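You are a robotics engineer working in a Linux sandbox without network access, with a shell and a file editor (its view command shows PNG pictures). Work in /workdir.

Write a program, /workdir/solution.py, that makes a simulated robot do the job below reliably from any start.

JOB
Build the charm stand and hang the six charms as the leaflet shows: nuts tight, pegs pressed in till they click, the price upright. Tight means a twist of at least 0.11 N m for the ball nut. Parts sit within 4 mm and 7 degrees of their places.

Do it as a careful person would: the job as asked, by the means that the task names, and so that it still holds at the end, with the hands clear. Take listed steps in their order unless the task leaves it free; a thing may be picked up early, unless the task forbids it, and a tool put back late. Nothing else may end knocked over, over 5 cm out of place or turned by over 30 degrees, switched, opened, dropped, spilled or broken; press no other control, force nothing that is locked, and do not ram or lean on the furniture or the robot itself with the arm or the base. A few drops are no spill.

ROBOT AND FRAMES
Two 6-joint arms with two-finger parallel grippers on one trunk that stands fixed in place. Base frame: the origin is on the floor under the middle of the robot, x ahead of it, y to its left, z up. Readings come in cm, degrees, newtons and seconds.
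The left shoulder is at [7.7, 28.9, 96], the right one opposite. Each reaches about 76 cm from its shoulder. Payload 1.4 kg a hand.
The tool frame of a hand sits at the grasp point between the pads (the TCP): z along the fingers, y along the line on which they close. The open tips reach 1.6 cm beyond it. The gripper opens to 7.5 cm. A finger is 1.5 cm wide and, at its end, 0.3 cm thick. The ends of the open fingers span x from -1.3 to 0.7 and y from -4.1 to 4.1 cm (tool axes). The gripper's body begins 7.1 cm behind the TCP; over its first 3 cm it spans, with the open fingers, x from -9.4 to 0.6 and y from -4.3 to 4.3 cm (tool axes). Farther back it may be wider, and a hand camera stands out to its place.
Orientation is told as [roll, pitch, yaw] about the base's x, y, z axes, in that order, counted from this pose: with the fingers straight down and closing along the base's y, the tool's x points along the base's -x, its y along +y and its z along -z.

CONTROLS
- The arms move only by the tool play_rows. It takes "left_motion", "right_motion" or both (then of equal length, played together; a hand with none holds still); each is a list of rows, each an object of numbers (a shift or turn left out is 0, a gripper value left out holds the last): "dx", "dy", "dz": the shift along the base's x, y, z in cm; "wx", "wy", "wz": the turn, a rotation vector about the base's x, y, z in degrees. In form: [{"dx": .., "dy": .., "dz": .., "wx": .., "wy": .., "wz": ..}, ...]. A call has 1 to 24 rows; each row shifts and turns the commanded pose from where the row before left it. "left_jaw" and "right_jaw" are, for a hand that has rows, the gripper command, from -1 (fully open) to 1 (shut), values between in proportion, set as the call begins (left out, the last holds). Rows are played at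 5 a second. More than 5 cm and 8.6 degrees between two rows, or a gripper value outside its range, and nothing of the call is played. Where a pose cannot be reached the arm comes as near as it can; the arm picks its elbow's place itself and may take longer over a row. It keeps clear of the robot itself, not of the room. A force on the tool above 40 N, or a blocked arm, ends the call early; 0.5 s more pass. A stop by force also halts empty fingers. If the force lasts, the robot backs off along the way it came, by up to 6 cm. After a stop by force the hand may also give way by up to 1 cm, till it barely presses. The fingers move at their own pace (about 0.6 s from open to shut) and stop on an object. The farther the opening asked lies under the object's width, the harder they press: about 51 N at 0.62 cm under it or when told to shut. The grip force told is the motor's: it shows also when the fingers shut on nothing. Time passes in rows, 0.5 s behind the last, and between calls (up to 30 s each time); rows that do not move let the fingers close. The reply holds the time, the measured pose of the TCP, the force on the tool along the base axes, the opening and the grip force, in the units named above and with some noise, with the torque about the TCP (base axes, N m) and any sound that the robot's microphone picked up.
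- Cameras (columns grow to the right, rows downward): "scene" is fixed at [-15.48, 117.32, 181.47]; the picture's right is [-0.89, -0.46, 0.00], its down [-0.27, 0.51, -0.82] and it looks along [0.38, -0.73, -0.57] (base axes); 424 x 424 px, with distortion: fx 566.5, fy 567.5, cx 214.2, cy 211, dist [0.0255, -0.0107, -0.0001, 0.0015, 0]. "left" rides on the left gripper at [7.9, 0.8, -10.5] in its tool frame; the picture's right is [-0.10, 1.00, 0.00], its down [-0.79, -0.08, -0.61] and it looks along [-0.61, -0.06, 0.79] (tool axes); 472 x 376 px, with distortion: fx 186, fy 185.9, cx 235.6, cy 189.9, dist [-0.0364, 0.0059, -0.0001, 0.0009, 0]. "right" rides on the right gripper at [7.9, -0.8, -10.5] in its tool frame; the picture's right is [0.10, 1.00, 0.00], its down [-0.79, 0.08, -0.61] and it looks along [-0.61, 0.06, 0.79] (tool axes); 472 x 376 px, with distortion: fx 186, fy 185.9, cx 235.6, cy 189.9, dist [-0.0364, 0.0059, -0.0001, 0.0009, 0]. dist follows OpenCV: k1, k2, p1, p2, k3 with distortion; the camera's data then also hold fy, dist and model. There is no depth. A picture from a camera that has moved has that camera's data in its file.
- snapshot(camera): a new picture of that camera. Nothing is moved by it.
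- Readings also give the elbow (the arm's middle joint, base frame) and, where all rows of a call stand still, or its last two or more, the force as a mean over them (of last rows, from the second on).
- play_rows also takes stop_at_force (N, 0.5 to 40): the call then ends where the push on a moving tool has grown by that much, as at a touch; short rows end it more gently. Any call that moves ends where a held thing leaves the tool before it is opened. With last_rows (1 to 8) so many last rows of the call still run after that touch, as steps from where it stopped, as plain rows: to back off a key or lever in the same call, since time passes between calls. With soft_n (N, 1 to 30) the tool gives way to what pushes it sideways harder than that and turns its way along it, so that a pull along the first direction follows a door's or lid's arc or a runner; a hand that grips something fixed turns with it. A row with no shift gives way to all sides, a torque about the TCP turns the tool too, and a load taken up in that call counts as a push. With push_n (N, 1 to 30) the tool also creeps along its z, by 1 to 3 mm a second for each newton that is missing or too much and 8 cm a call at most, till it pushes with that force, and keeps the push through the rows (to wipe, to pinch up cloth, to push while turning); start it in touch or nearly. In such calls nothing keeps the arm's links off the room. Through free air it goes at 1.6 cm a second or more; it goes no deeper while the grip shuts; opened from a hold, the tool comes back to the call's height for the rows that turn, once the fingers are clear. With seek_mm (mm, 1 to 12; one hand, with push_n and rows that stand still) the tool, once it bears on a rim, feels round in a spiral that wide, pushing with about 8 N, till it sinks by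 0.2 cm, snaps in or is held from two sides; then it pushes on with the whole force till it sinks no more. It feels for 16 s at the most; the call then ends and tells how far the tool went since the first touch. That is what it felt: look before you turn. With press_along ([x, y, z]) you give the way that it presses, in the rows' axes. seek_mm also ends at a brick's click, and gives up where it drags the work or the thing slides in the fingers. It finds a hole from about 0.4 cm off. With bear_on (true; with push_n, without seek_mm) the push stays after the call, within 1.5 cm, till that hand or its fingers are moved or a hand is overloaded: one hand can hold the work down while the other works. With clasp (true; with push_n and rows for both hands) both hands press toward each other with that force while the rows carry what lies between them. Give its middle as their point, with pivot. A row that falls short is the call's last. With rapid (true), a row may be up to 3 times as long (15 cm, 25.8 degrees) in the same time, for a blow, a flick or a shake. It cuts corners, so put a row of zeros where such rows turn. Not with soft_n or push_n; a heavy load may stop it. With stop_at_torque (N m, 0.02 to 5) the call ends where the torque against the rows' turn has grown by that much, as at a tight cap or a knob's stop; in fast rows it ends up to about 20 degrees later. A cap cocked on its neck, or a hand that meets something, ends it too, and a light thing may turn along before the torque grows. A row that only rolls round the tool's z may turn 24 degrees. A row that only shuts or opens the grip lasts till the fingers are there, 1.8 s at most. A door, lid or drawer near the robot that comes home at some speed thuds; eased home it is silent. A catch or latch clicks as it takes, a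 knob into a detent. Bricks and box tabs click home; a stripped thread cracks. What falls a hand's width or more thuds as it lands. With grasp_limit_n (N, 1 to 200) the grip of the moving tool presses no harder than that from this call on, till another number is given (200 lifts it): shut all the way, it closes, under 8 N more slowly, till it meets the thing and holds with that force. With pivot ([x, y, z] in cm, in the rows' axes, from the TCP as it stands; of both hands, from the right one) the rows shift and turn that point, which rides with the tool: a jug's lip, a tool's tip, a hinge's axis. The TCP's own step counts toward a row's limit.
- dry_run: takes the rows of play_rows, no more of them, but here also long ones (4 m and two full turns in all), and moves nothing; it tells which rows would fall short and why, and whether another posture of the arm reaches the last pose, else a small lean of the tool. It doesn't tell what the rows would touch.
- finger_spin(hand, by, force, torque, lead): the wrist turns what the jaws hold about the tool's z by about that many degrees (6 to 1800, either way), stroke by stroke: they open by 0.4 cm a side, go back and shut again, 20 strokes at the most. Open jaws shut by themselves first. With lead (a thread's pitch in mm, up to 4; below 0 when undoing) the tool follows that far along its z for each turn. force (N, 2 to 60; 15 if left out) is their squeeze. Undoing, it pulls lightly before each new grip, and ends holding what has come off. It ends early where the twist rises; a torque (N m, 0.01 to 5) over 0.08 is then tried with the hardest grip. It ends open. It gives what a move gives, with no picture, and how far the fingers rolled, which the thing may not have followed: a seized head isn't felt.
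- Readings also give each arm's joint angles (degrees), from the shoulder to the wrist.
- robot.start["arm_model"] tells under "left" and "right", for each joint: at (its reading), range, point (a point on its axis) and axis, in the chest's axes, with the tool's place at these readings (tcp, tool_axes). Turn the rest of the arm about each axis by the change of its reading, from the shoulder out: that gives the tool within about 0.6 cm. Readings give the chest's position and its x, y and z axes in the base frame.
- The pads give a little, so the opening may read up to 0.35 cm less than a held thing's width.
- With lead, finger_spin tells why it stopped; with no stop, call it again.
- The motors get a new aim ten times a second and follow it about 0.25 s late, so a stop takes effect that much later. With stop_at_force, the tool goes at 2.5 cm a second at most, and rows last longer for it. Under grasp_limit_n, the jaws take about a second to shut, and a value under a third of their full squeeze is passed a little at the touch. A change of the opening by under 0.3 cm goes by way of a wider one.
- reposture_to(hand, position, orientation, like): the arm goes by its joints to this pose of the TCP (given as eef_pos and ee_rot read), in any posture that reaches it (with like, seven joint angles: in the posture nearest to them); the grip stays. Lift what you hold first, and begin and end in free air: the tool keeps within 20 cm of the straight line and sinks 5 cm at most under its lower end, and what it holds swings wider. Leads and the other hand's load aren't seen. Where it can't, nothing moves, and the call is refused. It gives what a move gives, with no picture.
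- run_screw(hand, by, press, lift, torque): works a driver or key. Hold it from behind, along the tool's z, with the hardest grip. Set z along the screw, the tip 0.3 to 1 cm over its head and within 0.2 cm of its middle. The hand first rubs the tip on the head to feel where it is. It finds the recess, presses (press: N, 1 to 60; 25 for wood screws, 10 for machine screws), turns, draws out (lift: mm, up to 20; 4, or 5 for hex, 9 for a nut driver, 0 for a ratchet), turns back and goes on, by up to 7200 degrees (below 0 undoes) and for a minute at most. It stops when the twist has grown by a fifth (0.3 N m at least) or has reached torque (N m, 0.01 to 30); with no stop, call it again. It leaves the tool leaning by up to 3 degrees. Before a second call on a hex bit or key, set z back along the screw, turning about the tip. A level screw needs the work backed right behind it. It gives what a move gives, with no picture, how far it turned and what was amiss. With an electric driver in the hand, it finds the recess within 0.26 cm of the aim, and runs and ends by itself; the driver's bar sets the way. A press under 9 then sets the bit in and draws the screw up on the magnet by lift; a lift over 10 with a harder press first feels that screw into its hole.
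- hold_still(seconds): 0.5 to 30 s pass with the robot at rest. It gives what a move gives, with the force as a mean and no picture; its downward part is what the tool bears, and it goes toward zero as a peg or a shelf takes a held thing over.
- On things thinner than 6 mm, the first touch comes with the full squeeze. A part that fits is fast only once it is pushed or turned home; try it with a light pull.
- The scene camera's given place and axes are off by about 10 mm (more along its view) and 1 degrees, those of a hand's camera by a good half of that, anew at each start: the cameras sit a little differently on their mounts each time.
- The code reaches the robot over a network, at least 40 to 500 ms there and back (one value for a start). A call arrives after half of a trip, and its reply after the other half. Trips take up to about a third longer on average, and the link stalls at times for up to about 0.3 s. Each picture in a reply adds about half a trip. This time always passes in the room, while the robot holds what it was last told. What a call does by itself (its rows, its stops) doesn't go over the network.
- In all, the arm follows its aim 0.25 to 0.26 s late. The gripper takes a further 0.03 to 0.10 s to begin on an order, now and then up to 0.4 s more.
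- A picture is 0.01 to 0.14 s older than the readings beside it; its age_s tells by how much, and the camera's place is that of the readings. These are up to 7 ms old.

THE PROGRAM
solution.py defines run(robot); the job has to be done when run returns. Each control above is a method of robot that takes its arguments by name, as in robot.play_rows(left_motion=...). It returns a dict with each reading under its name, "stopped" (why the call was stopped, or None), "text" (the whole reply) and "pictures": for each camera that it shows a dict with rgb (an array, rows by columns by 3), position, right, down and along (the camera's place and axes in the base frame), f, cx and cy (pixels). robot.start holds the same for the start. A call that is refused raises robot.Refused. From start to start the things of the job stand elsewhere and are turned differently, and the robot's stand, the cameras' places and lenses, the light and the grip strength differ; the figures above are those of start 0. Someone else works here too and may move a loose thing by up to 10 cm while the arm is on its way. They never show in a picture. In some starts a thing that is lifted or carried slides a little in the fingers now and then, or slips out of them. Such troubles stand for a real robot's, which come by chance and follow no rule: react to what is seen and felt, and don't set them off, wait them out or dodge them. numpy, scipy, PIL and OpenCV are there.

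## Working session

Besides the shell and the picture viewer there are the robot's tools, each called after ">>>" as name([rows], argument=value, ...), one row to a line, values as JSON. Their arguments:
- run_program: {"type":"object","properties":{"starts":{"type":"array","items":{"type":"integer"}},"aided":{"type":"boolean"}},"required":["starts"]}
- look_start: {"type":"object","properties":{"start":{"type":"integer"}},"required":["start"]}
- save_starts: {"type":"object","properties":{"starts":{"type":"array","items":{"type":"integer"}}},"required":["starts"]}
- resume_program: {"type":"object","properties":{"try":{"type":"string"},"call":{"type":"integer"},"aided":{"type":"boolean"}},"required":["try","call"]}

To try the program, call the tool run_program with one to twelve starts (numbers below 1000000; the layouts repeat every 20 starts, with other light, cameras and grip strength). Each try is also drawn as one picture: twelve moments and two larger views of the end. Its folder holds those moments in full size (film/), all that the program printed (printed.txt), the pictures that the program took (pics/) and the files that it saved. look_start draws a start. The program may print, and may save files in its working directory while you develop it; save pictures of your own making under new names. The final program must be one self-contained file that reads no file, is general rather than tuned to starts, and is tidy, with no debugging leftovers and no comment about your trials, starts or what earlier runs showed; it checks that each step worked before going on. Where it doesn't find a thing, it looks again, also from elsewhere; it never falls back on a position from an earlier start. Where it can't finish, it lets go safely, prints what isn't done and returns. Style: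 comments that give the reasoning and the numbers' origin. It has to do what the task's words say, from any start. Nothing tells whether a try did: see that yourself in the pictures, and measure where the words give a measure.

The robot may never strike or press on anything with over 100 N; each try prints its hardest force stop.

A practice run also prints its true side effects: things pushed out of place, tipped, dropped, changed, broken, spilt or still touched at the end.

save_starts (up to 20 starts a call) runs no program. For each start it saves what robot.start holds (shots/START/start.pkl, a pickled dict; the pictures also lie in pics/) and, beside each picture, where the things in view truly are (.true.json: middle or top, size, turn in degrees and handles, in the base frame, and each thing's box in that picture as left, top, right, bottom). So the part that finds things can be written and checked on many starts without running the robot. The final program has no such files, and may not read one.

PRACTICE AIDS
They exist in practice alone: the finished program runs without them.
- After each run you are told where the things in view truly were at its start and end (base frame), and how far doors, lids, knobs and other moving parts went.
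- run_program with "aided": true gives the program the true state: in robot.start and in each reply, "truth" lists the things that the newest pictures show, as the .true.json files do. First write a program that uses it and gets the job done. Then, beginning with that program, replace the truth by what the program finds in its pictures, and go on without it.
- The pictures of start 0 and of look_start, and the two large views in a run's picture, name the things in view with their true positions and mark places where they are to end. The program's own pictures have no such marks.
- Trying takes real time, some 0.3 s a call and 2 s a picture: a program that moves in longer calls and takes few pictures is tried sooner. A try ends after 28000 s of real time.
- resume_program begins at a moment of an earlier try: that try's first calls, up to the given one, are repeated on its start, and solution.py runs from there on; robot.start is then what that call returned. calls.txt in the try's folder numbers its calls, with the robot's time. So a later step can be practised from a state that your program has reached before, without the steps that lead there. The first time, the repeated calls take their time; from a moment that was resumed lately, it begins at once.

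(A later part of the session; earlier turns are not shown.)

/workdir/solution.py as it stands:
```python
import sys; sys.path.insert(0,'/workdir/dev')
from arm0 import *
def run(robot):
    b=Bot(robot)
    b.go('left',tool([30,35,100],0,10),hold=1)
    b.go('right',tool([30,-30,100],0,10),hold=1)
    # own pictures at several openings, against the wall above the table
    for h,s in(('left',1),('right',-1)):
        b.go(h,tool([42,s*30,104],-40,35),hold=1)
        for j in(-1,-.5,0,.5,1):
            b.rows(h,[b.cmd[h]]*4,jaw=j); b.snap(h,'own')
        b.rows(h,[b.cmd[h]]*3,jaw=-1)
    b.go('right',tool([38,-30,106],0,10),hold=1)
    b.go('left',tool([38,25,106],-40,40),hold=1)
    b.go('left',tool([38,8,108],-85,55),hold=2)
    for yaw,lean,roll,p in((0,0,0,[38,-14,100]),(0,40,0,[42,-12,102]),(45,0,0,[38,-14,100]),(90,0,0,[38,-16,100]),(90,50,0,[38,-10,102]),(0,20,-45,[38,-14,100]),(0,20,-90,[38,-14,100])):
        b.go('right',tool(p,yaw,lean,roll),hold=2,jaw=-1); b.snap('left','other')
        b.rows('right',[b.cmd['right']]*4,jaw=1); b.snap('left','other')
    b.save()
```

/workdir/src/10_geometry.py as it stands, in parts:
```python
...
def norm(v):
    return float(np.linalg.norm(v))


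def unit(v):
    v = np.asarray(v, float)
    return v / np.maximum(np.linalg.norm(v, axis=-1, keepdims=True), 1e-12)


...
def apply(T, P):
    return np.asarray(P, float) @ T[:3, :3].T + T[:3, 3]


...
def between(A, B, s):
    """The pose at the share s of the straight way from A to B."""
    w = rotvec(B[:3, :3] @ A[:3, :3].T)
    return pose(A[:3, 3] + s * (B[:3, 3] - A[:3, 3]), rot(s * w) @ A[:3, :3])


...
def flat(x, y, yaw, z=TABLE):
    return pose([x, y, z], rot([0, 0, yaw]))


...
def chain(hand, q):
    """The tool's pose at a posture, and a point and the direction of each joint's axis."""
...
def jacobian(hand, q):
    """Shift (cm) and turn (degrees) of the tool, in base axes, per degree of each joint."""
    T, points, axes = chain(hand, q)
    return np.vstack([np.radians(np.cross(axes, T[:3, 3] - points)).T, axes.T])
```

View /workdir/v/a.png

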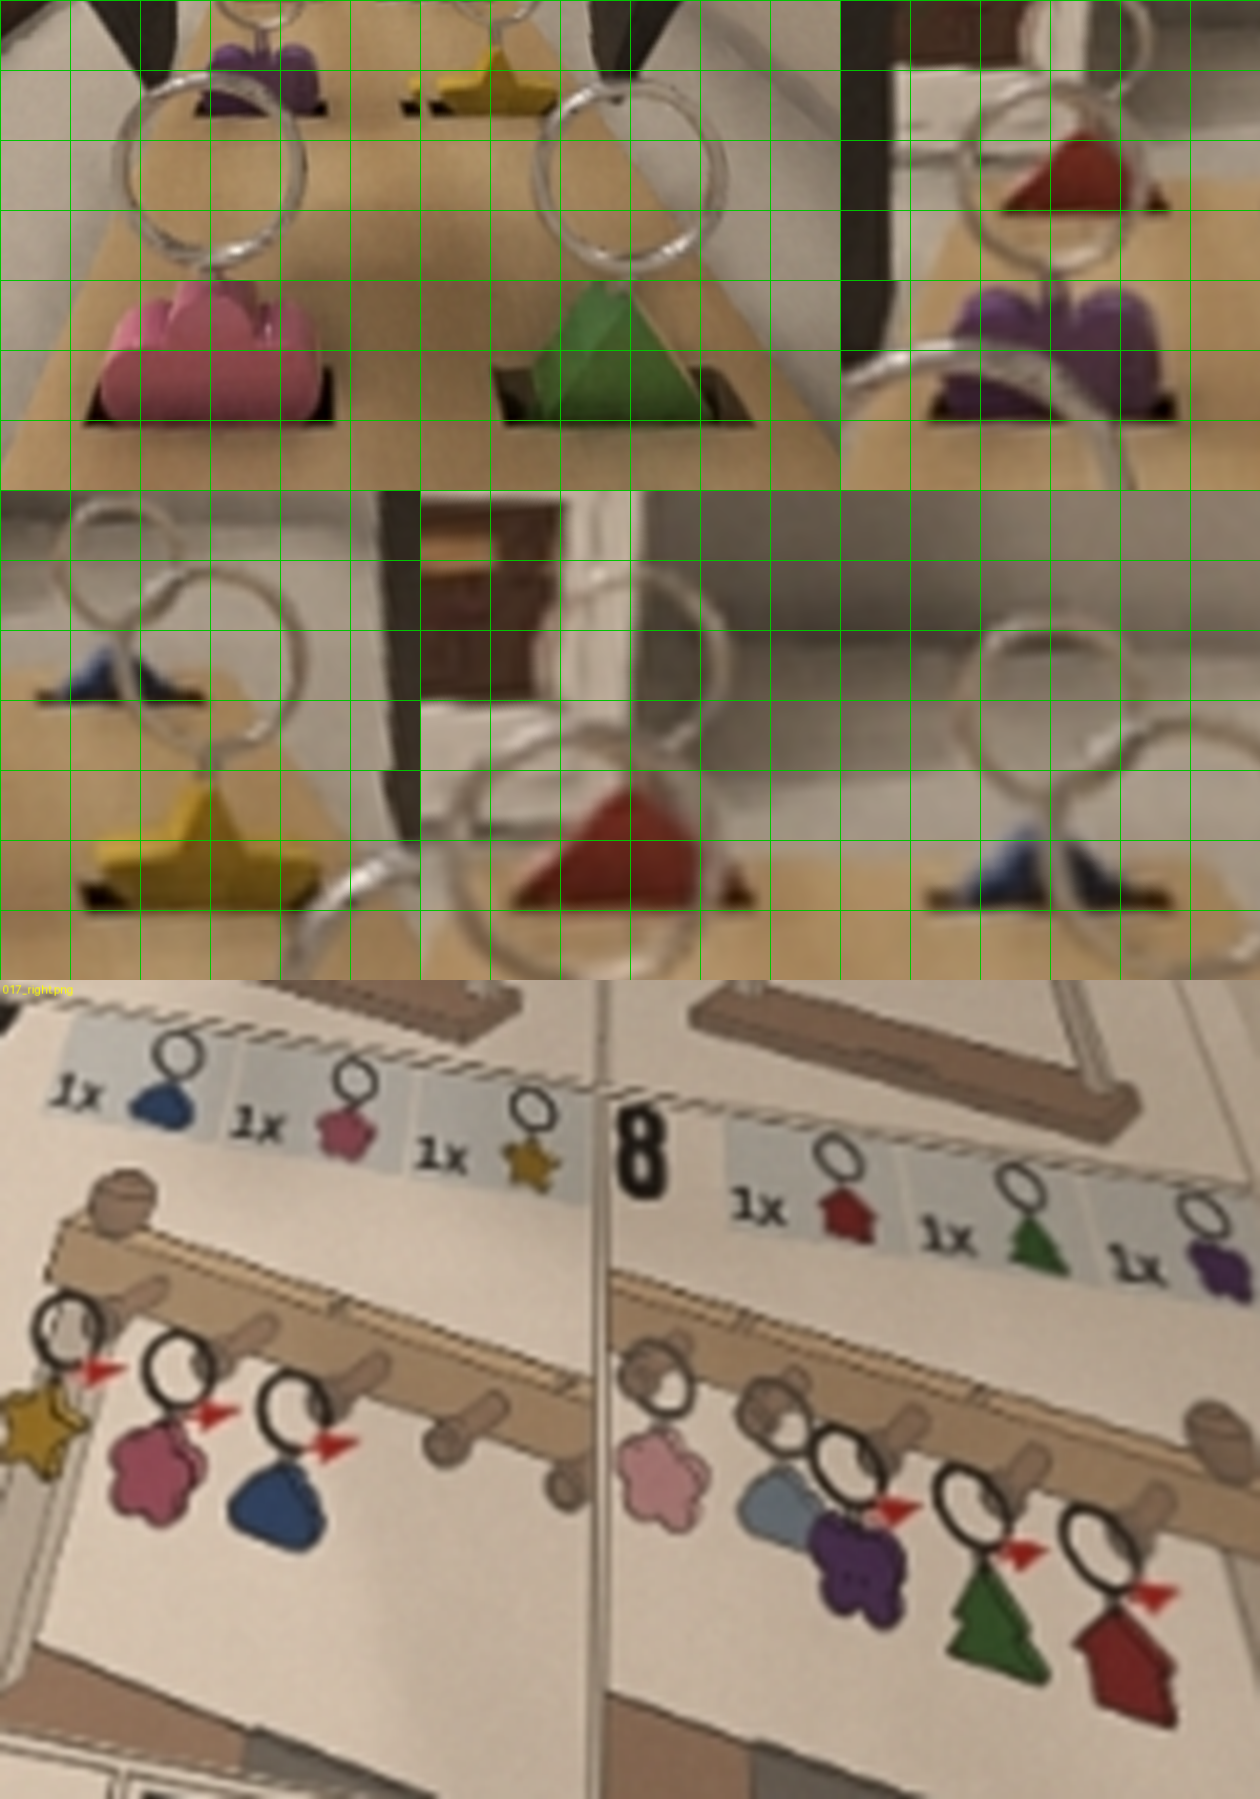

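```bash
cd /workdir
cat > src/20_shapes.py <<'EOF'
# ---------------------------------------------------------------- shapes

OUTLINE, CREASE, HOLE = 0, 1, 2  # kinds of edge


class Shape:
    """A part as its edges, for the pictures, and as convex solids, for hiding and collisions."""

    def __init__(self):
        self.sharp = np.zeros((0, 16))  # point, tangent, two face normals, length, material, hole?, crease?
        self.lathes = []
        self.solids = []
        self.skin = np.zeros((0, 3))    # points all over the surface

    def line(self, P, D, n1, n2, length, material, hole=False, crease=True):
        columns = [np.broadcast_to(v, P.shape) for v in (P, D, n1, n2)]
        extra = np.broadcast_to([length, material, hole, crease], (len(P), 4))
        self.sharp = np.vstack([self.sharp, np.hstack(columns + [extra])])

    def straight(self, a, b, n1, n2, material, hole=False, crease=True):
        n = int(np.clip(norm(b - a) / 0.12, 2, 70))
        s = (np.arange(n)[:, None] + 1.0) / (n + 1)
        self.line(a + s * (b - a), unit(b - a), n1, n2, norm(b - a) / n, material, hole, crease)

    def solid(self, corners, opaque=True, spacing=0.7):
        corners = np.asarray(corners, float)
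        hull = ConvexHull(corners)
        middle = (corners.min(0) + corners.max(0)) / 2
        radius = np.linalg.norm(corners - middle, axis=1).max()
        self.solids.append((np.unique(hull.equations.round(4), axis=0), middle, radius, opaque))
        points = [corners]
        for a, b, c in corners[hull.simplices]:
            n = math.ceil(max(norm(a - b), norm(b - c), norm(c - a)) / spacing)
            i, j = np.nonzero(np.add.outer(np.arange(n + 1), np.arange(n + 1)) <= n)
            points.append(a + np.outer(i / n, b - a) + np.outer(j / n, c - a))
        points = np.vstack(points)
        first = np.unique(np.round(points / spacing), axis=0, return_index=True)[1]
        self.skin = np.vstack([self.skin, points[np.union1d(first, hull.vertices)]])
        return self

    def prism(self, outline, x0, x1, material, opaque=True):
        """An outline of (y, z) points, anticlockwise, drawn out along x."""
        pts = np.array([[0.0, y, z] for y, z in outline])
        normals = unit(np.cross(np.roll(pts, -1, 0) - pts, X))
        for a, b, n, before in zip(pts, np.roll(pts, -1, 0), normals, np.roll(normals, 1, 0)):
            self.straight(a + x0 * X, b + x0 * X, n, -X, material)
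            self.straight(a + x1 * X, b + x1 * X, n, X, material)
            if np.cross(before, n)[0] > 0:
                self.straight(a + x0 * X, a + x1 * X, before, n, material, crease=before @ n < 0.5)
        return self.solid(np.vstack([pts + x0 * X, pts + x1 * X]), opaque)

    def box(self, lo, hi, material):
        corners = [(lo[1], lo[2]), (hi[1], lo[2]), (hi[1], hi[2]), (lo[1], hi[2])]
        return self.prism(corners, lo[0], hi[0], material)

    def slot(self, middle, dx, dy, material):
        """A rectangular opening in a top face."""
        m, a, b = np.asarray(middle, float), X * dx / 2, Y * dy / 2
        for out, along in ((a, b), (-a, b), (b, a), (-b, a)):
            self.straight(m + out - along, m + out + along, Z, unit(out), material, hole=True)
        return self

    def bore(self, middle, normal, radius, material):
        """A round opening in a face."""
        out, along = circle(normal, 20)
        self.line(np.asarray(middle) + radius * out, along, normal, out, math.pi * radius / 10, material, hole=True)
        return self

    def lathe(self, origin, axis, profile, material, ends=(True, True)):
        """A convex turned piece; the profile is (height, radius) points along the axis.

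        An end that is False joins another piece and has no rim of its own."""
        origin, profile = np.asarray(origin, float), np.asarray(profile, float)
        out, along = circle(axis, 28)
        steps = np.diff(profile, axis=0)
        slopes = np.vstack([[-1, 0], unit(steps[:, ::-1] * [-1, 1]), [1, 0]])
        rims = [ends[0]] + [True] * (len(profile) - 2) + [ends[1]]
        for (h, r), a, b, rim in zip(profile, slopes, slopes[1:], rims):
            if rim:
                self.line(origin + h * axis + r * out, along, a[0] * axis + a[1] * out, b[0] * axis + b[1] * out,
                          math.pi * r / 14, material, crease=False)
        rows = []
        for start, step, slope in zip(profile, steps, slopes[1:]):
            n = max(1, round(norm(step) / 0.12))
            rows += [[*(start + step * (i + 0.5) / n), *slope, norm(step) / n] for i in range(n)]
        self.lathes.append((origin, axis, np.array(rows), material))
        return self.solid(np.vstack([origin + h * axis + r * circle(axis, 8)[0] for h, r in profile]))

    def edges(self, eye):
        """Rows of point, tangent, outward direction, length, material and kind, as seen from eye."""
        S = self.sharp
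        view = unit(eye - S[:, :3])
        a, b = (S[:, 6:9] * view).sum(1), (S[:, 9:12] * view).sum(1)
        hole = S[:, 14] > 0
        outline = ~hole & (a * b < 0)
        crease = ~hole & (np.minimum(a, b) > 0.15) & (S[:, 15] > 0)
        keep = outline | crease | (hole & (a > 0.15))
        out = np.where(outline[:, None], S[:, 6:9] * np.abs(b)[:, None] + S[:, 9:12] * np.abs(a)[:, None],
                       S[:, 9:12] - S[:, 6:9] * crease[:, None])
        kind = np.where(hole, HOLE, np.where(outline, OUTLINE, CREASE))
        found = [np.column_stack([S[:, :6], unit(out), S[:, 12:14], kind])[keep]]
        for origin, axis, rows, material in self.lathes:
            height = (eye - origin) @ axis
            u = eye - origin - height * axis
            h, r, nh, nr, length = rows.T
            cos = (nr * r - nh * (height - h)) / np.maximum(nr * norm(u), 1e-9)
            seen = np.abs(cos) < 0.98
            u = unit(u)
            v = np.cross(axis, u)
            h, r, nh, nr, length, cos = (c[seen, None] for c in (h, r, nh, nr, length, cos))
            for sign in (1, -1):
                radial = cos * u + sign * np.sqrt(1 - cos ** 2) * v
                found.append(np.hstack([origin + h * axis + r * radial, nr * axis - nh * radial,
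                                        nh * axis + nr * radial, length, 0 * h + material, 0 * h + OUTLINE]))
        return np.vstack(found)


def circle(axis, n):
    """n directions round an axis, and the tangents there."""
    u = unit(np.cross(axis, Y if abs(axis[1]) < 0.9 else X))
    v = np.cross(axis, u)
    t = np.arange(n)[:, None] * 2 * math.pi / n
    return np.cos(t) * u + np.sin(t) * v, np.cos(t) * v - np.sin(t) * u


def cuboid(lo, hi):
    return np.array(list(itertools.product(*zip(lo, hi))), float)


def blocked(eye, P, planes, grow):
    """Which of the sight lines from eye to the points P pass through a convex solid."""
    way = P - eye
    slope = way @ planes[:, :3].T
    depth = planes[:, :3] @ eye + planes[:, 3] - grow
    t = -depth / np.where(np.abs(slope) < 1e-9, 1e-9, slope)
    enter = np.where(slope <= -1e-9, t, 0.0).max(1)
    leave = np.where(slope > -1e-9, t, np.inf).min(1)
    return np.maximum(enter, 0) < np.minimum(leave, 1 - 0.1 / np.linalg.norm(way, axis=1))


EOF
cat > src/30_parts.py <<'EOF'
# ---------------------------------------------------------------- the kit
# The sizes come from fitting these shapes to close pictures of the parts. A part's x
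# points to the back of the stand, its y to the left as seen from the front, its z up.

# A material's colour is (log R/G, log G/B) relative to the table's, how far that may stray
# along and across its hue, and the range of its lightness (log G) relative to the table's.
COLOURS = {
    "walnut": (0.26, 0.20, 0.13, 0.055, -1.9, -0.40),
    "oak": (0.18, 0.27, 0.11, 0.040, -1.2, 0.25),
    "birch": (0.125, 0.225, 0.10, 0.040, -1.3, 0.25),
    "teal": (-0.52, 0.07, 0.25, 0.090, -1.2, 0.30),
    "star": (0.21, 0.95, 0.48, 0.110, -1.3, 0.30),
    "flower": (0.44, -0.08, 0.20, 0.085, -1.5, 0.10),
    "cloud": (-0.28, -0.35, 0.27, 0.110, -1.7, 0.10),
    "butterfly": (0.31, -0.36, 0.24, 0.110, -2.0, -0.20),
    "tree": (-0.28, 0.56, 0.30, 0.120, -1.5, 0.10),
    "house": (0.78, 0.21, 0.32, 0.090, -2.0, -0.30),
    "black": (0.03, 0.04, 0.20, 0.130, -4.0, -0.90),
    "white": (0.02, 0.04, 0.10, 0.060, -0.8, 0.60),
    "steel": (0.005, 0.005, 0.14, 0.090, -1.1, 0.60),
}
M = {name: i for i, name in enumerate(COLOURS)}
PALETTE = np.array(list(COLOURS.values()), np.float32)
CHARMS = ("star", "flower", "cloud", "butterfly", "tree", "house")  # the leaflet's order, from the left

PLINTH_TOP, POST_X, POST_Y, SLOT_X, SLOT_DEPTH = 1.8, 2.2, 14.2, -3.43, 1.1
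TENON, POST, STUD = 1.6, 12.5, 3.3            # lengths of a post's three pieces
RAIL_HEIGHT, PEG_PITCH, PEG_Z, DOWEL_Y = 2.4, 4.6, 1.3, 4.6
PIN, PEG_END = 1.15, -4.85                    # a peg's ends, from its shoulder
DOWEL, HEADER_HEIGHT, RING = 1.5, 4.5, 1.4    # RING is the outer radius of a charm's ring
RING_HEIGHT = {"star": 5.6, "flower": 5.6, "cloud": 4.8, "butterfly": 5.5, "tree": 5.5, "house": 5.5}
CHARM_SLOTS = [(x, y) for x in (-9.0, 0.0, 9.0) for y in (2.8, -2.8)]


def peg_y(i):
    return (2.5 - i) * PEG_PITCH


def lobes(circles, middle):
    """The outline of overlapping (y, z, radius) circles, all round a point within them."""
    t = np.radians(np.arange(0, 360, 10))
    rays = np.column_stack([np.cos(t), np.sin(t)])
    c = np.array(circles)
    along = rays @ (c[:, :2] - middle).T
    square = along ** 2 - ((c[:, :2] - middle) ** 2).sum(1) + c[:, 2] ** 2
    return middle + rays * np.where(square > 0, along + np.sqrt(np.abs(square)), 0).max(1)[:, None]


def mirrored(half):
    """A whole outline from its side with y > 0, given from the bottom to the apex."""
    return half + [(-y, z) for y, z in half[-2::-1]]


def charm_outlines():
    fifths = np.radians(np.arange(90, 450, 36))
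    star = [(r * math.cos(t), -3.48 + r * math.sin(t)) for t, r in zip(fifths, itertools.cycle((1.68, 0.75)))]
    petals = [(1.05 * math.cos(t), -3.45 + 1.05 * math.sin(t), 0.6) for t in fifths[::2]]
    wings = [(s * y, z, r) for s in (1, -1) for y, z, r in ((0.78, -2.7, 0.82), (0.65, -4.15, 0.65))]
    puffs = [(0.9, -3.4, 0.7), (-0.9, -3.4, 0.7), (0, -2.7, 0.9), (0, -3.4, 0.7)]
    return {"star": star,
            "flower": lobes(petals + [(0, -3.45, 0.9)], np.array([0, -3.45])),
            "cloud": lobes(puffs, np.array([0, -3.2])),
            "butterfly": lobes(wings + [(0, -3.3, 0.8)], np.array([0, -3.3])),
            "tree": mirrored([(1.6, -4.8), (0.75, -3.6), (1.2, -3.6), (0, -1.8)]),
            "house": mirrored([(1.25, -4.8), (1.25, -3.4), (1.6, -3.4), (0, -1.8)])}


def kit_shapes():
    walnut, oak, birch = M["walnut"], M["oak"], M["birch"]
    origin = np.zeros(3)
    plinth = Shape().box((-5, -16.2, 0), (5, 16.2, PLINTH_TOP), walnut).slot((SLOT_X, 0, PLINTH_TOP), 0.6, 6.13, walnut)
    rail = Shape().box((-0.9, -16, 0), (0.9, 16, RAIL_HEIGHT), oak)
    header = Shape().box((-0.5, -6.2, 0), (0.5, 6.2, HEADER_HEIGHT), M["teal"])
    for s in (1, -1):
        plinth.slot((POST_X, s * POST_Y, PLINTH_TOP), 1.23, 1.23, walnut)
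        rail.bore((0, s * POST_Y, RAIL_HEIGHT), Z, 0.32, oak).bore((0, s * DOWEL_Y, RAIL_HEIGHT), Z, 0.31, oak)
        header.lathe((0, s * DOWEL_Y, 0), Z, [(-DOWEL, 0.28), (0, 0.28)], walnut, (True, False))
    for i in range(6):
        rail.bore((-0.9, peg_y(i), PEG_Z), -X, 0.3, oak)
    post = Shape().box((-0.9, -0.9, 0), (0.9, 0.9, POST), M["white"]).box((-0.57, -0.57, -TENON), (0.57, 0.57, 0), walnut)
    post.lathe(origin, Z, [(POST, 0.28), (POST + STUD, 0.28)], M["steel"], (False, True))
    peg = Shape().lathe(origin, X, [(0, 0.28), (PIN - 0.1, 0.28), (PIN, 0.2)], walnut, (False, True))
    peg.lathe(origin, X, [(-3.0, 0.44), (0, 0.44)], walnut, (False, True))
    peg.lathe(origin, X, [(PEG_END, 0.47), (-4.5, 0.7), (-4.1, 0.7), (-3.0, 0.44)], walnut, (True, False))
    ball = [(1.1 + 1.3 * math.sin(a), 1.3 * math.cos(a)) for a in np.radians(np.linspace(-57.8, 67.4, 8))]
    charm_rack = Shape().box((-11, -5.5, 0), (11, 5.5, 2.0), birch)
    for x, y in CHARM_SLOTS:
        charm_rack.slot((x, y, 2.0), 1.0, 3.5, birch)
    shapes = {"plinth": plinth, "rail": rail, "header": header, "post": post, "peg": peg, "charm rack": charm_rack,
              "nut": Shape().lathe(origin, Z, ball, walnut),
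              "price": Shape().box((-0.25, -3, 0), (0.25, 3, 4.8), M["black"]),
              "kit rack": Shape().box((-2, -6.4, 0), (18.5, 6.4, 2.4), birch),
              "peg rack": Shape().box((-1.23, -12.5, 0), (1.23, 12.5, 1.35), birch)}
    hoop = circle(X, 10)[0] * RING
    for name, outline in charm_outlines().items():
        shapes[name] = Shape().prism(outline, -0.4, 0.4, M[name], opaque=False)
        shapes[name].solid(cuboid((-0.4, -0.6, -4.0), (0.4, 0.6, -2.9)))
        shapes[name].solid(np.vstack([hoop - 0.12 * X, hoop + 0.12 * X]), opaque=False)
    return shapes


# What each rack holds, and where. The charms' slots are told apart by colour.
RACKS = {"kit rack": {"price": (0, 0, 1.3), "header": (8, 0, 2.4), "post 0": (16.5, 3.5, 2.4), "post 1": (16.5, -3.5, 2.4)},
         "peg rack": {f"peg {i}": (2.19, (2.5 - i) * 4.2, 1.86) for i in range(6)}}

# A finger's two edges that stand out against the room in its own camera's picture, from
# the tip back, with y counted outward from the pad.
FINGER_OUTER = [(0.5, 0.2, 1.55), (0.55, 0.65, -0.2), (0.55, 2.4, -4.0)]
FINGER_INNER = [(-0.5, 0.0, 1.6), (-5.0, 0.25, -2.7)]


def finger_shape(s):
    """The finger on the side s of the tool's y: a triangular plate that thins towards its tip."""
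    def layers(*rows):
        return [(x, s * y, z) for z, back, inner, outer in rows for x in (back, 0.55) for y in (inner, outer)]

    shape = Shape().solid(layers((1.6, -0.5, 0, 0.25), (-0.2, -2.3, 0, 0.65)), spacing=0.4)
    shape.solid(layers((-0.2, -2.3, 0, 0.65), (-3, -5.3, 0.1, 2.0)))
    shape.solid(layers((-3, -5.3, 0.1, 2.0), (-4.5, -9.4, 0.2, 2.7), (-6, -9.4, 0.2, 2.7)), spacing=1.0)
    for edge, out in ((FINGER_OUTER, s * Y), (FINGER_INNER, -s * Y)):
        points = np.array(edge) * [1, s, 1]
        for a, b in zip(points, points[1:]):
            shape.straight(a, b, out + 3 * X - 3 * Z, out - 3 * X + 3 * Z, M["black"])
    return shape


def palm_shape():
    """The gripper's slides and motor, and the hand camera on its stalk."""
    ring = circle(Z, 10)[0] * 3.0 - CRANK * X
    shape = Shape().solid(cuboid((-9.4, -4.6, -8.3), (0.6, 4.6, -5.8)), spacing=1.1)
    shape.solid(np.vstack([ring - 8.3 * Z, ring - 20 * Z]), spacing=1.4)
    shape.solid(cuboid((6.8, -2.0, -12.6), (9.6, 2.0, -9.7)), opaque=False, spacing=1.1)
    return shape.solid(cuboid((-1.5, -1, -11.6), (6.8, 1, -10.6)), opaque=False, spacing=1.1)


EOF
cat > src/40_vision.py <<'EOF'
# ---------------------------------------------------------------- pictures


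def sample(image, uv):
    shape = uv.shape[:-1]
    uv = np.ascontiguousarray(uv, np.float32).reshape(-1, shape[-1], 2)
    values = cv2.remap(image, uv, None, cv2.INTER_LINEAR, borderMode=cv2.BORDER_REPLICATE)
    return values.reshape(shape + image.shape[2:])


def likeness(tint, colour):
    """From 0 to 1: how well tints (two log ratios and lightness) fit rows of the palette."""
    u, v, along, across, darkest, lightest = np.moveaxis(colour, -1, 0)
    size = np.hypot(u, v)
    a = ((tint[..., 0] * u + tint[..., 1] * v) / size - size) / along
    b = (tint[..., 0] * v - tint[..., 1] * u) / (size * across)
    c = np.maximum(np.maximum(darkest - tint[..., 2], tint[..., 2] - lightest), 0) / 0.12
    a *= a
    return np.exp(-0.5 * (a * a + b * b + c * c))


class Picture:
    """A hand camera's picture with its lens."""

    def __init__(self, data, hand):
        self.hand = hand
        self.rgb = np.asarray(data["rgb"], np.float32) / 255
        self.size = np.array(self.rgb.shape[1::-1])
        self.f = np.array([data["f"], data.get("fy", data["f"])])
        self.centre = np.array([data["cx"], data["cy"]])
        self.dist = np.array(data.get("dist", np.zeros(5)), float)
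        log = np.log(cv2.GaussianBlur(self.rgb, (0, 0), 0.8) + 0.02)
        self.tint = np.dstack([log[..., 0] - log[..., 1], log[..., 1] - log[..., 2], log[..., 1]])
        self.maps = {}

    def project(self, Q):
        depth = np.maximum(Q[..., 2], 0.1)
        x, y = Q[..., 0] / depth, Q[..., 1] / depth
        r = np.minimum(x * x + y * y, 4)
        k1, k2, p1, p2 = self.dist[:4]
        k = 1 + r * (k1 + k2 * r)
        uv = np.stack([x * k + 2 * p1 * x * y + p2 * (r + 2 * x * x), y * k + p1 * (r + 2 * y * y) + 2 * p2 * x * y], -1)
        return uv * self.f + self.centre

    def within(self, Q, uv, margin=4):
        return (Q[..., 2] > 2) & (uv > margin).all(-1) & (uv < self.size - 1 - margin).all(-1)

    def map(self, material):
        if material not in self.maps:
            self.maps[material] = likeness(self.tint, PALETTE[material]).astype(np.float32)
        return self.maps[material]

    def lookup(self, Q, material):
        """The likeness to a material at points in the camera's frame; 0 outside the picture."""
        uv = self.project(Q)
        return sample(self.map(material), uv) * self.within(Q, uv, 0)

    def rate(self, probes, poses):
        """For each pose in the camera's frame: the material inside an outline, less that outside it."""
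        points = np.einsum("kij,nj->kni", poses[:, :3, :3], probes[:, :6].reshape(-1, 3)) + poses[:, None, :3, 3]
        points = points.reshape(len(poses), -1, 2, 3).astype(np.float32)
        total = np.zeros(len(poses))
        for material in np.unique(probes[:, 6]).astype(int):
            found = self.lookup(points[:, probes[:, 6] == material], material)
            total += (found[..., 0] * (1 - found[..., 1])).sum(1)
        return total / len(probes)

    def match(self, marks, uv, normal, spread):
        """Looks across each edge for the step of colour that it should make.

        Returns the offset in pixels, a weight, and whether the edge could be seen at all."""
        reach = int(2.5 * spread.max()) + 1
        t = np.arange(-reach - 2, reach + 3.0)
        path = uv[:, None] + t[:, None] * normal[:, None]
        side = 0.8 * normal[:, None, ::-1] * [1, -1]
        rgb = (sample(self.rgb, path) + sample(self.rgb, path + side) + sample(self.rgb, path - side)) / 3
        tint = sample(self.tint, path)
        material, kind = marks[:, 10].astype(int), marks[:, 11, None]
        like = likeness(tint, PALETTE[material][:, None])
        inside, outside = like[:, :-4], like[:, 4:]
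        step = rgb[:, 2:] - rgb[:, :-2]
        size = np.linalg.norm(step, axis=2)
        before, at, after = size[:, :-2], size[:, 1:-1], size[:, 2:]
        peak = (at > before) & (at >= after)
        offset = t[2:-2] + np.where(peak, (before - after) / np.minimum(2 * (before - 2 * at + after), -1e-6), 0)
        pale = (material >= M["white"])[:, None]  # as pale as the room, so anything may lie beyond
        fitting = np.select([kind == HOLE, kind == CREASE, pale],
                            [(0.2 + 0.8 * outside) * (step[:, 1:-1].sum(2) > 0), 0.5 * inside * outside, inside],
                            (0.05 + 0.95 * inside) * (1 - 0.9 * outside))
        score = peak * fitting * at ** 2 / (at ** 2 + 0.05 ** 2) * np.exp(-0.5 * (offset / spread[:, None]) ** 2)
        best = score.argmax(1)
        rows = np.arange(len(best))
        weight = score[rows, best] ** 2 / (score.sum(1) + 0.05)
        middle = [reach, reach + 4]
        dark = likeness(tint[:, middle], PALETTE[M["black"]]).min(1) > 0.5
        blends = (like[:, middle].min(1) > 0.4) & (kind[:, 0] == OUTLINE)
        return offset[rows, best], weight, ~dark & ~blends


# ---------------------------------------------------------------- the estimate
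# The readings are off by degrees, but mostly through a constant offset in each joint. One
# Kalman filter holds those offsets, the cameras' seats and the pose of each thing, and is
# corrected by the things' edges in every picture. So a held part and its hole are always
# placed by the same measure.

SLACK = np.array([0.1, 0.1, 0.1, 0.2, 0.2, 0.2])  # what constant offsets leave unexplained at the tool
JOINT_OFFSETS = np.array([1.0, 2.0, 2.0, 3.5, 2.5, 4.0])


def twist(d):
    return pose(d[:3], rot(d[3:]))


def twists(d):
    poses = np.tile(np.eye(4), (len(d), 1, 1))
    poses[:, :3, :3] = Rotation.from_rotvec(d[:, 3:], degrees=True).as_matrix()
    poses[:, :3, 3] = d[:, :3]
    return poses


def carry(T):
    """Turns a small shift and turn of a frame into those of the frame in which T is its pose."""
    R, (x, y, z) = T[:3, :3], np.radians(T[:3, 3])
    A = np.zeros((6, 6))
    A[:3, :3] = A[3:, 3:] = R
    A[:3, 3:] = np.array([[0, -z, y], [z, 0, -x], [-y, x, 0]]) @ R
    return A


class Frame:
    """A thing, hand or camera, with its pose in its parent's frame."""

    def __init__(self, name, shape=None, parent=None, local=None):
        self.name, self.shape, self.parent = name, shape, parent
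        self.local = np.eye(4) if local is None else local
        self.rows = None       # its six places in the filter
        self.seen = 0          # edge points that the last picture could show
        self.agreement = 0.0   # the share of them that were where they should be

    @property
    def pose(self):
        return self.local if self.parent is None else self.parent.pose @ self.local

    def under(self, other):
        return self is other or (self.parent is not None and self.parent.under(other))

    def response(self, n):
        """How it moves, in its own axes, with each of the filter's n numbers."""
        J = np.zeros((6, n)) if self.parent is None else carry(inv(self.local)) @ self.parent.response(n)
        if self.rows is not None:
            J[:, self.rows] += np.eye(6)
        return J

    def nudge(self, d):
        self.local = self.local @ twist(d)


class Joints(Frame):
    """The end of an arm: its joint readings plus their offsets."""

    def __init__(self, hand):
        super().__init__(hand + " joints")
        self.hand, self.q, self.offset = hand, np.zeros(6), np.zeros(6)

    def read(self, q):
        self.q = q
        self.local = chain(self.hand, q + self.offset)[0]

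    def response(self, n):
        J = np.zeros((6, n))
        J[:, self.rows] = np.kron(np.eye(2), self.local[:3, :3].T) @ jacobian(self.hand, self.q + self.offset)
        return J

    def nudge(self, d):
        self.offset = self.offset + d
        self.read(self.q)


class Scene:
    """All that is known about where things are."""

    def __init__(self, mounts):
        self.shapes = kit_shapes()
        self.frames, self.things = [], {}
        self.cov = np.zeros((0, 0))
        self.white = {}
        self.random = np.random.default_rng(0)
        self.joints, self.tools, self.eyes, self.fingers = {}, {}, {}, {}
        palm = palm_shape()
        for hand in HANDS:
            self.joints[hand] = self.track(Joints(hand), JOINT_OFFSETS)
            self.tools[hand] = self.track(Frame(hand, palm, self.joints[hand]), SLACK)
            self.eyes[hand] = self.track(Frame(hand + " camera", None, self.tools[hand], mounts[hand]),
                                         [0.5, 0.5, 0.8, 0.6, 0.6, 0.6])
            self.fingers[hand] = [Frame(hand + " finger", finger_shape(s), self.tools[hand]) for s in (1, -1)]

    def __getitem__(self, name):
        return self.things[name]

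    def track(self, frame, spread):
        frame.rows = slice(len(self.cov), len(self.cov) + 6)
        self.cov = np.pad(self.cov, (0, 6))
        self.frames.append(frame)
        self.doubt(frame, spread)
        return frame

    def doubt(self, frame, spread):
        self.cov[frame.rows, frame.rows] += np.diag(np.square(spread))

    def put(self, name, parent, local, spread):
        """Enters a thing, or gives it a new parent and pose."""
        if name not in self.things:
            shape = self.shapes.get(name) or self.shapes[name.split()[0]]
            self.things[name] = self.track(Frame(name, shape), np.zeros(6))
        thing = self.things[name]
        thing.parent, thing.local = parent, local.copy()
        self.cov[thing.rows] = self.cov[:, thing.rows] = 0
        self.doubt(thing, spread)
        return thing

    def read(self, hand, q, width):
        """Takes new readings. The unexplained part of the error fades as the arm moves on."""
        joints, tool_frame = self.joints[hand], self.tools[hand]
        moved = norm(q - joints.q)
        keep = math.exp(-moved / 60 - 0.05 * min(moved, 1))
        joints.read(q)
        tool_frame.local = between(np.eye(4), tool_frame.local, keep)
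        self.cov[tool_frame.rows] *= keep
        self.cov[:, tool_frame.rows] *= keep
        self.doubt(tool_frame, SLACK * math.sqrt(1 - keep ** 2))
        self.doubt(joints, np.full(6, 0.004 * math.sqrt(moved)))
        for s, finger in zip((1, -1), self.fingers[hand]):
            finger.local = pose(s * width / 2 * Y)

    def relative(self, frame, other):
        """How frame moves against other, in other's axes, with each of the filter's numbers."""
        n = len(self.cov)
        return carry(inv(other.pose) @ frame.pose) @ frame.response(n) - other.response(n)

    def uncertainty(self, frame, other, point=(0, 0, 0)):
        """Standard deviations, along frame's axes, of its point against other."""
        J = carry(pose(-np.asarray(point, float))) @ self.relative(other, frame)
        return np.sqrt(np.diag(J @ self.cov @ J.T))

    def bodies(self):
        return [*self.things.values(), *self.tools.values(), *self.fingers["left"], *self.fingers["right"]]

    def balance(self, pic):
        """Takes out the camera's colour cast, which the table in its first picture gives."""
        if pic.hand not in self.white:
            grid = np.stack(np.meshgrid(np.arange(30.0, 70), np.arange(-35.0, 35), [TABLE]), -1).reshape(-1, 3)
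            Q = apply(inv(self.eyes[pic.hand].pose), grid)
            uv = pic.project(Q)
            tints = sample(pic.tint, uv[pic.within(Q, uv)][None])[0]
            self.white[pic.hand] = np.median(tints[tints[:, 2] > np.percentile(tints[:, 2], 55)], axis=0)
        pic.tint -= self.white[pic.hand]

    def marks(self, pic, things):
        """Points about 3 pixels apart on the visible edges: rows as from Shape.edges, and whose they are."""
        camera = self.eyes[pic.hand].pose
        to_camera = inv(camera)
        rows, points = [np.zeros((0, 13))], [np.zeros((0, 3))]
        for i, thing in enumerate(things):
            T = to_camera @ thing.pose
            E = thing.shape.edges(inv(T)[:3, 3])
            Q = apply(T, E[:, :3])
            uv = pic.project(Q)
            length = np.linalg.norm(pic.project(Q + 0.01 * E[:, 3:6] @ T[:3, :3].T) - uv, axis=1) * 100 * E[:, 9]
            keep = pic.within(Q, uv) & (np.diff(np.floor(np.cumsum(np.minimum(length, 3)) / 3), prepend=0) > 0)
            rows.append(np.column_stack([E[keep], np.full(keep.sum(), i)]))
            points.append(Q[keep])
        rows, points = np.vstack(rows), np.vstack(points)
        rays, free = unit(points), np.ones(len(rows), bool)
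        for body in self.bodies():
            T = to_camera @ body.pose
            back = inv(T)
            own = np.array([thing is body for thing in things])[rows[:, 12].astype(int)]
            gripper = body.name not in self.things
            for planes, middle, radius, opaque in body.shape.solids:
                middle = apply(T, middle)
                near = free & (np.linalg.norm(np.cross(rays, middle), axis=1) < radius + 0.3) & ~(own & gripper)
                if opaque and near.any():
                    # The gripper is taken a little larger, so that its edges aren't mistaken for a part's.
                    free[near] = ~blocked(back[:3, 3], apply(back, points[near]), planes, 0.15 if gripper else -0.02)
        return rows[free]

    def linearise(self, pic, things, marks):
        """Where the marks fall in the picture, their normals, their depth and their response."""
        eye = self.eyes[pic.hand]
        to_camera = inv(eye.pose)
        owner = marks[:, 12].astype(int)
        T = np.array([to_camera @ thing.pose for thing in things])[owner]
        Q, tangent, out = np.einsum("nij,nkj->kni", T[:, :3, :3], marks[:, :9].reshape(-1, 3, 3))
        Q = Q + T[:, :3, 3]
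        uv = pic.project(Q)
        lens = np.stack([(pic.project(Q + 0.01 * axis) - uv) * 100 for axis in np.eye(3)], -1)
        normal = unit(np.einsum("nij,nj->ni", lens, tangent)[:, ::-1] * [1, -1])
        G = np.einsum("ni,nij->nj", normal, lens)
        sign = np.where((G * out).sum(1) < 0, -1, 1)[:, None]
        G = sign * np.hstack([G, np.radians(np.cross(Q, G))])
        J = np.zeros((len(marks), len(self.cov)))
        for i in np.unique(owner):
            J[owner == i] = G[owner == i] @ self.relative(things[i], eye)
        return uv, normal * sign, Q[:, 2], J

    def correct(self, J, offset, weight, moved):
        """One step of the iterated filter; moved is how far the earlier steps went."""
        used = np.nonzero(J.any(0))[0]
        J, cov = J[:, used], self.cov[:, used]
        information = J.T @ (J * weight[:, None])
        gain = np.linalg.solve(np.eye(len(used)) + cov[used] @ information, cov.T).T
        total = gain @ (J.T @ (weight * offset) + information @ moved[used])
        for frame in self.frames:
            frame.nudge((total - moved)[frame.rows])
        return total, gain @ information @ cov.T

    def fit(self, pic, things, widest=4.0, moved=None):
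        """Draws the estimate onto the picture, first by a wide search and then by a narrow one."""
        moved = np.zeros(len(self.cov)) if moved is None else moved
        for thing in things:
            thing.seen, thing.agreement = 0, 0.0
        for turn in range(7):
            if turn in (0, 3):
                marks = self.marks(pic, things)
                if len(marks) < 8:
                    return
            uv, normal, depth, J = self.linearise(pic, things, marks)
            if turn in (0, 3):
                expected = np.sqrt(((J @ self.cov) * J).sum(1) + 1)
            spread = np.maximum(np.minimum(1.5 * expected, widest) * 0.72 ** turn, 1.0)
            offset, weight, visible = pic.match(marks, uv, normal, spread)
            owner = marks[:, 12].astype(int)
            # The errors along one thing's edges go together, so many points count for less each.
            crowd = 1 + np.bincount(owner)[owner] / 30
            variance = (0.3 ** 2 + (0.02 * pic.f[0] / depth) ** 2 + 0.1 * (spread - 1) ** 2) * crowd
            moved, gained = self.correct(J, offset, weight / variance, moved)
        self.cov -= (gained + gained.T) / 2
        telling = visible & (marks[:, 11] == OUTLINE)
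        for i, thing in enumerate(things):
            own = telling & (owner == i)
            thing.seen = int(own.sum())
            thing.agreement = float((weight[own] > 0.2).mean()) if thing.seen else 0.0

    def probes(self, pic, things, frame, margin, most=70, eye=None):
        """Pairs of points just inside and outside the coloured outlines, in frame's axes.

        With eye, a point in those axes, they are all taken, not only those that pic should show."""
        if eye is None:
            marks = self.marks(pic, things)
        rows = []
        for i, thing in enumerate(things):
            T = inv(frame.pose) @ thing.pose
            E = marks[marks[:, 12] == i] if eye is None else thing.shape.edges(apply(inv(T), eye))
            E = E[(E[:, 11] == OUTLINE) & (E[:, 10] < M["white"])]
            P, out = apply(T, E[:, :3]), E[:, 6:9] @ T[:3, :3].T
            rows.append(np.column_stack([P - min(margin, 0.45) * out, P + margin * out, E[:, 10], E[:, 9]]))
        rows = np.vstack(rows)
        if len(rows) > most:
            share = np.cumsum(np.ones(len(rows)) if eye is None else rows[:, 7])
            rows = rows[np.searchsorted(share, (np.arange(most) + 0.5) * share[-1] / most)]
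        return rows

    def climb(self, pic, probes, start, spread, rounds=4, tries=200):
        """A random search for the best pose near start, in ever smaller steps."""
        for i in range(rounds):
            steps = self.random.normal(size=(tries, 6)) * spread * 0.55 ** i
            steps[0] = 0
            poses = start @ twists(steps)
            rating = pic.rate(probes, poses)
            start = poses[rating.argmax()]
        return start, rating.max()

    def aim(self, pic, things):
        """Turns a camera whose direction is still vague until the known things fall into place."""
        eye, moved = self.eyes[pic.hand], np.zeros(len(self.cov))
        probes = self.probes(pic, things, eye, 0.8, 120)
        if len(probes) < 20:
            return moved
        turn = self.climb(pic, probes, np.eye(4), [0, 0, 0, 4, 4, 3], 4, 700)[0]
        marks = self.marks(pic, things)
        uv, normal, _, J = self.linearise(pic, things, marks)
        points = np.array([apply(turn @ inv(eye.pose) @ things[int(m[12])].pose, m[:3]) for m in marks])
        offset = ((pic.project(points) - uv) * normal).sum(1)
        return self.correct(J, offset, np.full(len(marks), 0.02), moved)[0]

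    def family(self, thing):
        return [other for other in self.things.values() if other.under(thing)]

    def search(self, pic, things, places, headings):
        """The best pose on the table for things[0] and what it carries, and its rating."""
        camera = self.eyes[pic.hand].pose
        to_camera = inv(camera)
        found = []
        for angle in headings:
            eye = rot([0, 0, -angle]) @ (camera[:3, 3] - places.mean(0))
            probes = self.probes(pic, things, things[0], 1.0, 40, eye)
            poses = np.tile(flat(0, 0, angle), (len(places), 1, 1))
            poses[:, :3, 3] = places
            rating = pic.rate(probes, to_camera @ poses)
            found += [(rating[i], poses[i]) for i in np.argsort(-rating)[:2]]
        best = None, 0.0
        for _, T in sorted(found, key=lambda f: -f[0])[:6]:
            probes = self.probes(pic, things, things[0], 0.5, 90, apply(inv(T), camera[:3, 3]))
            T, rating = self.climb(pic, probes, to_camera @ T, [0.7, 0.7, 0, 0, 0, 3 * (len(headings) > 1)], 3, 80)
            best = max(best, (camera @ T, rating), key=lambda f: f[1])
        return best


EOF
```

```text
(no output)
```

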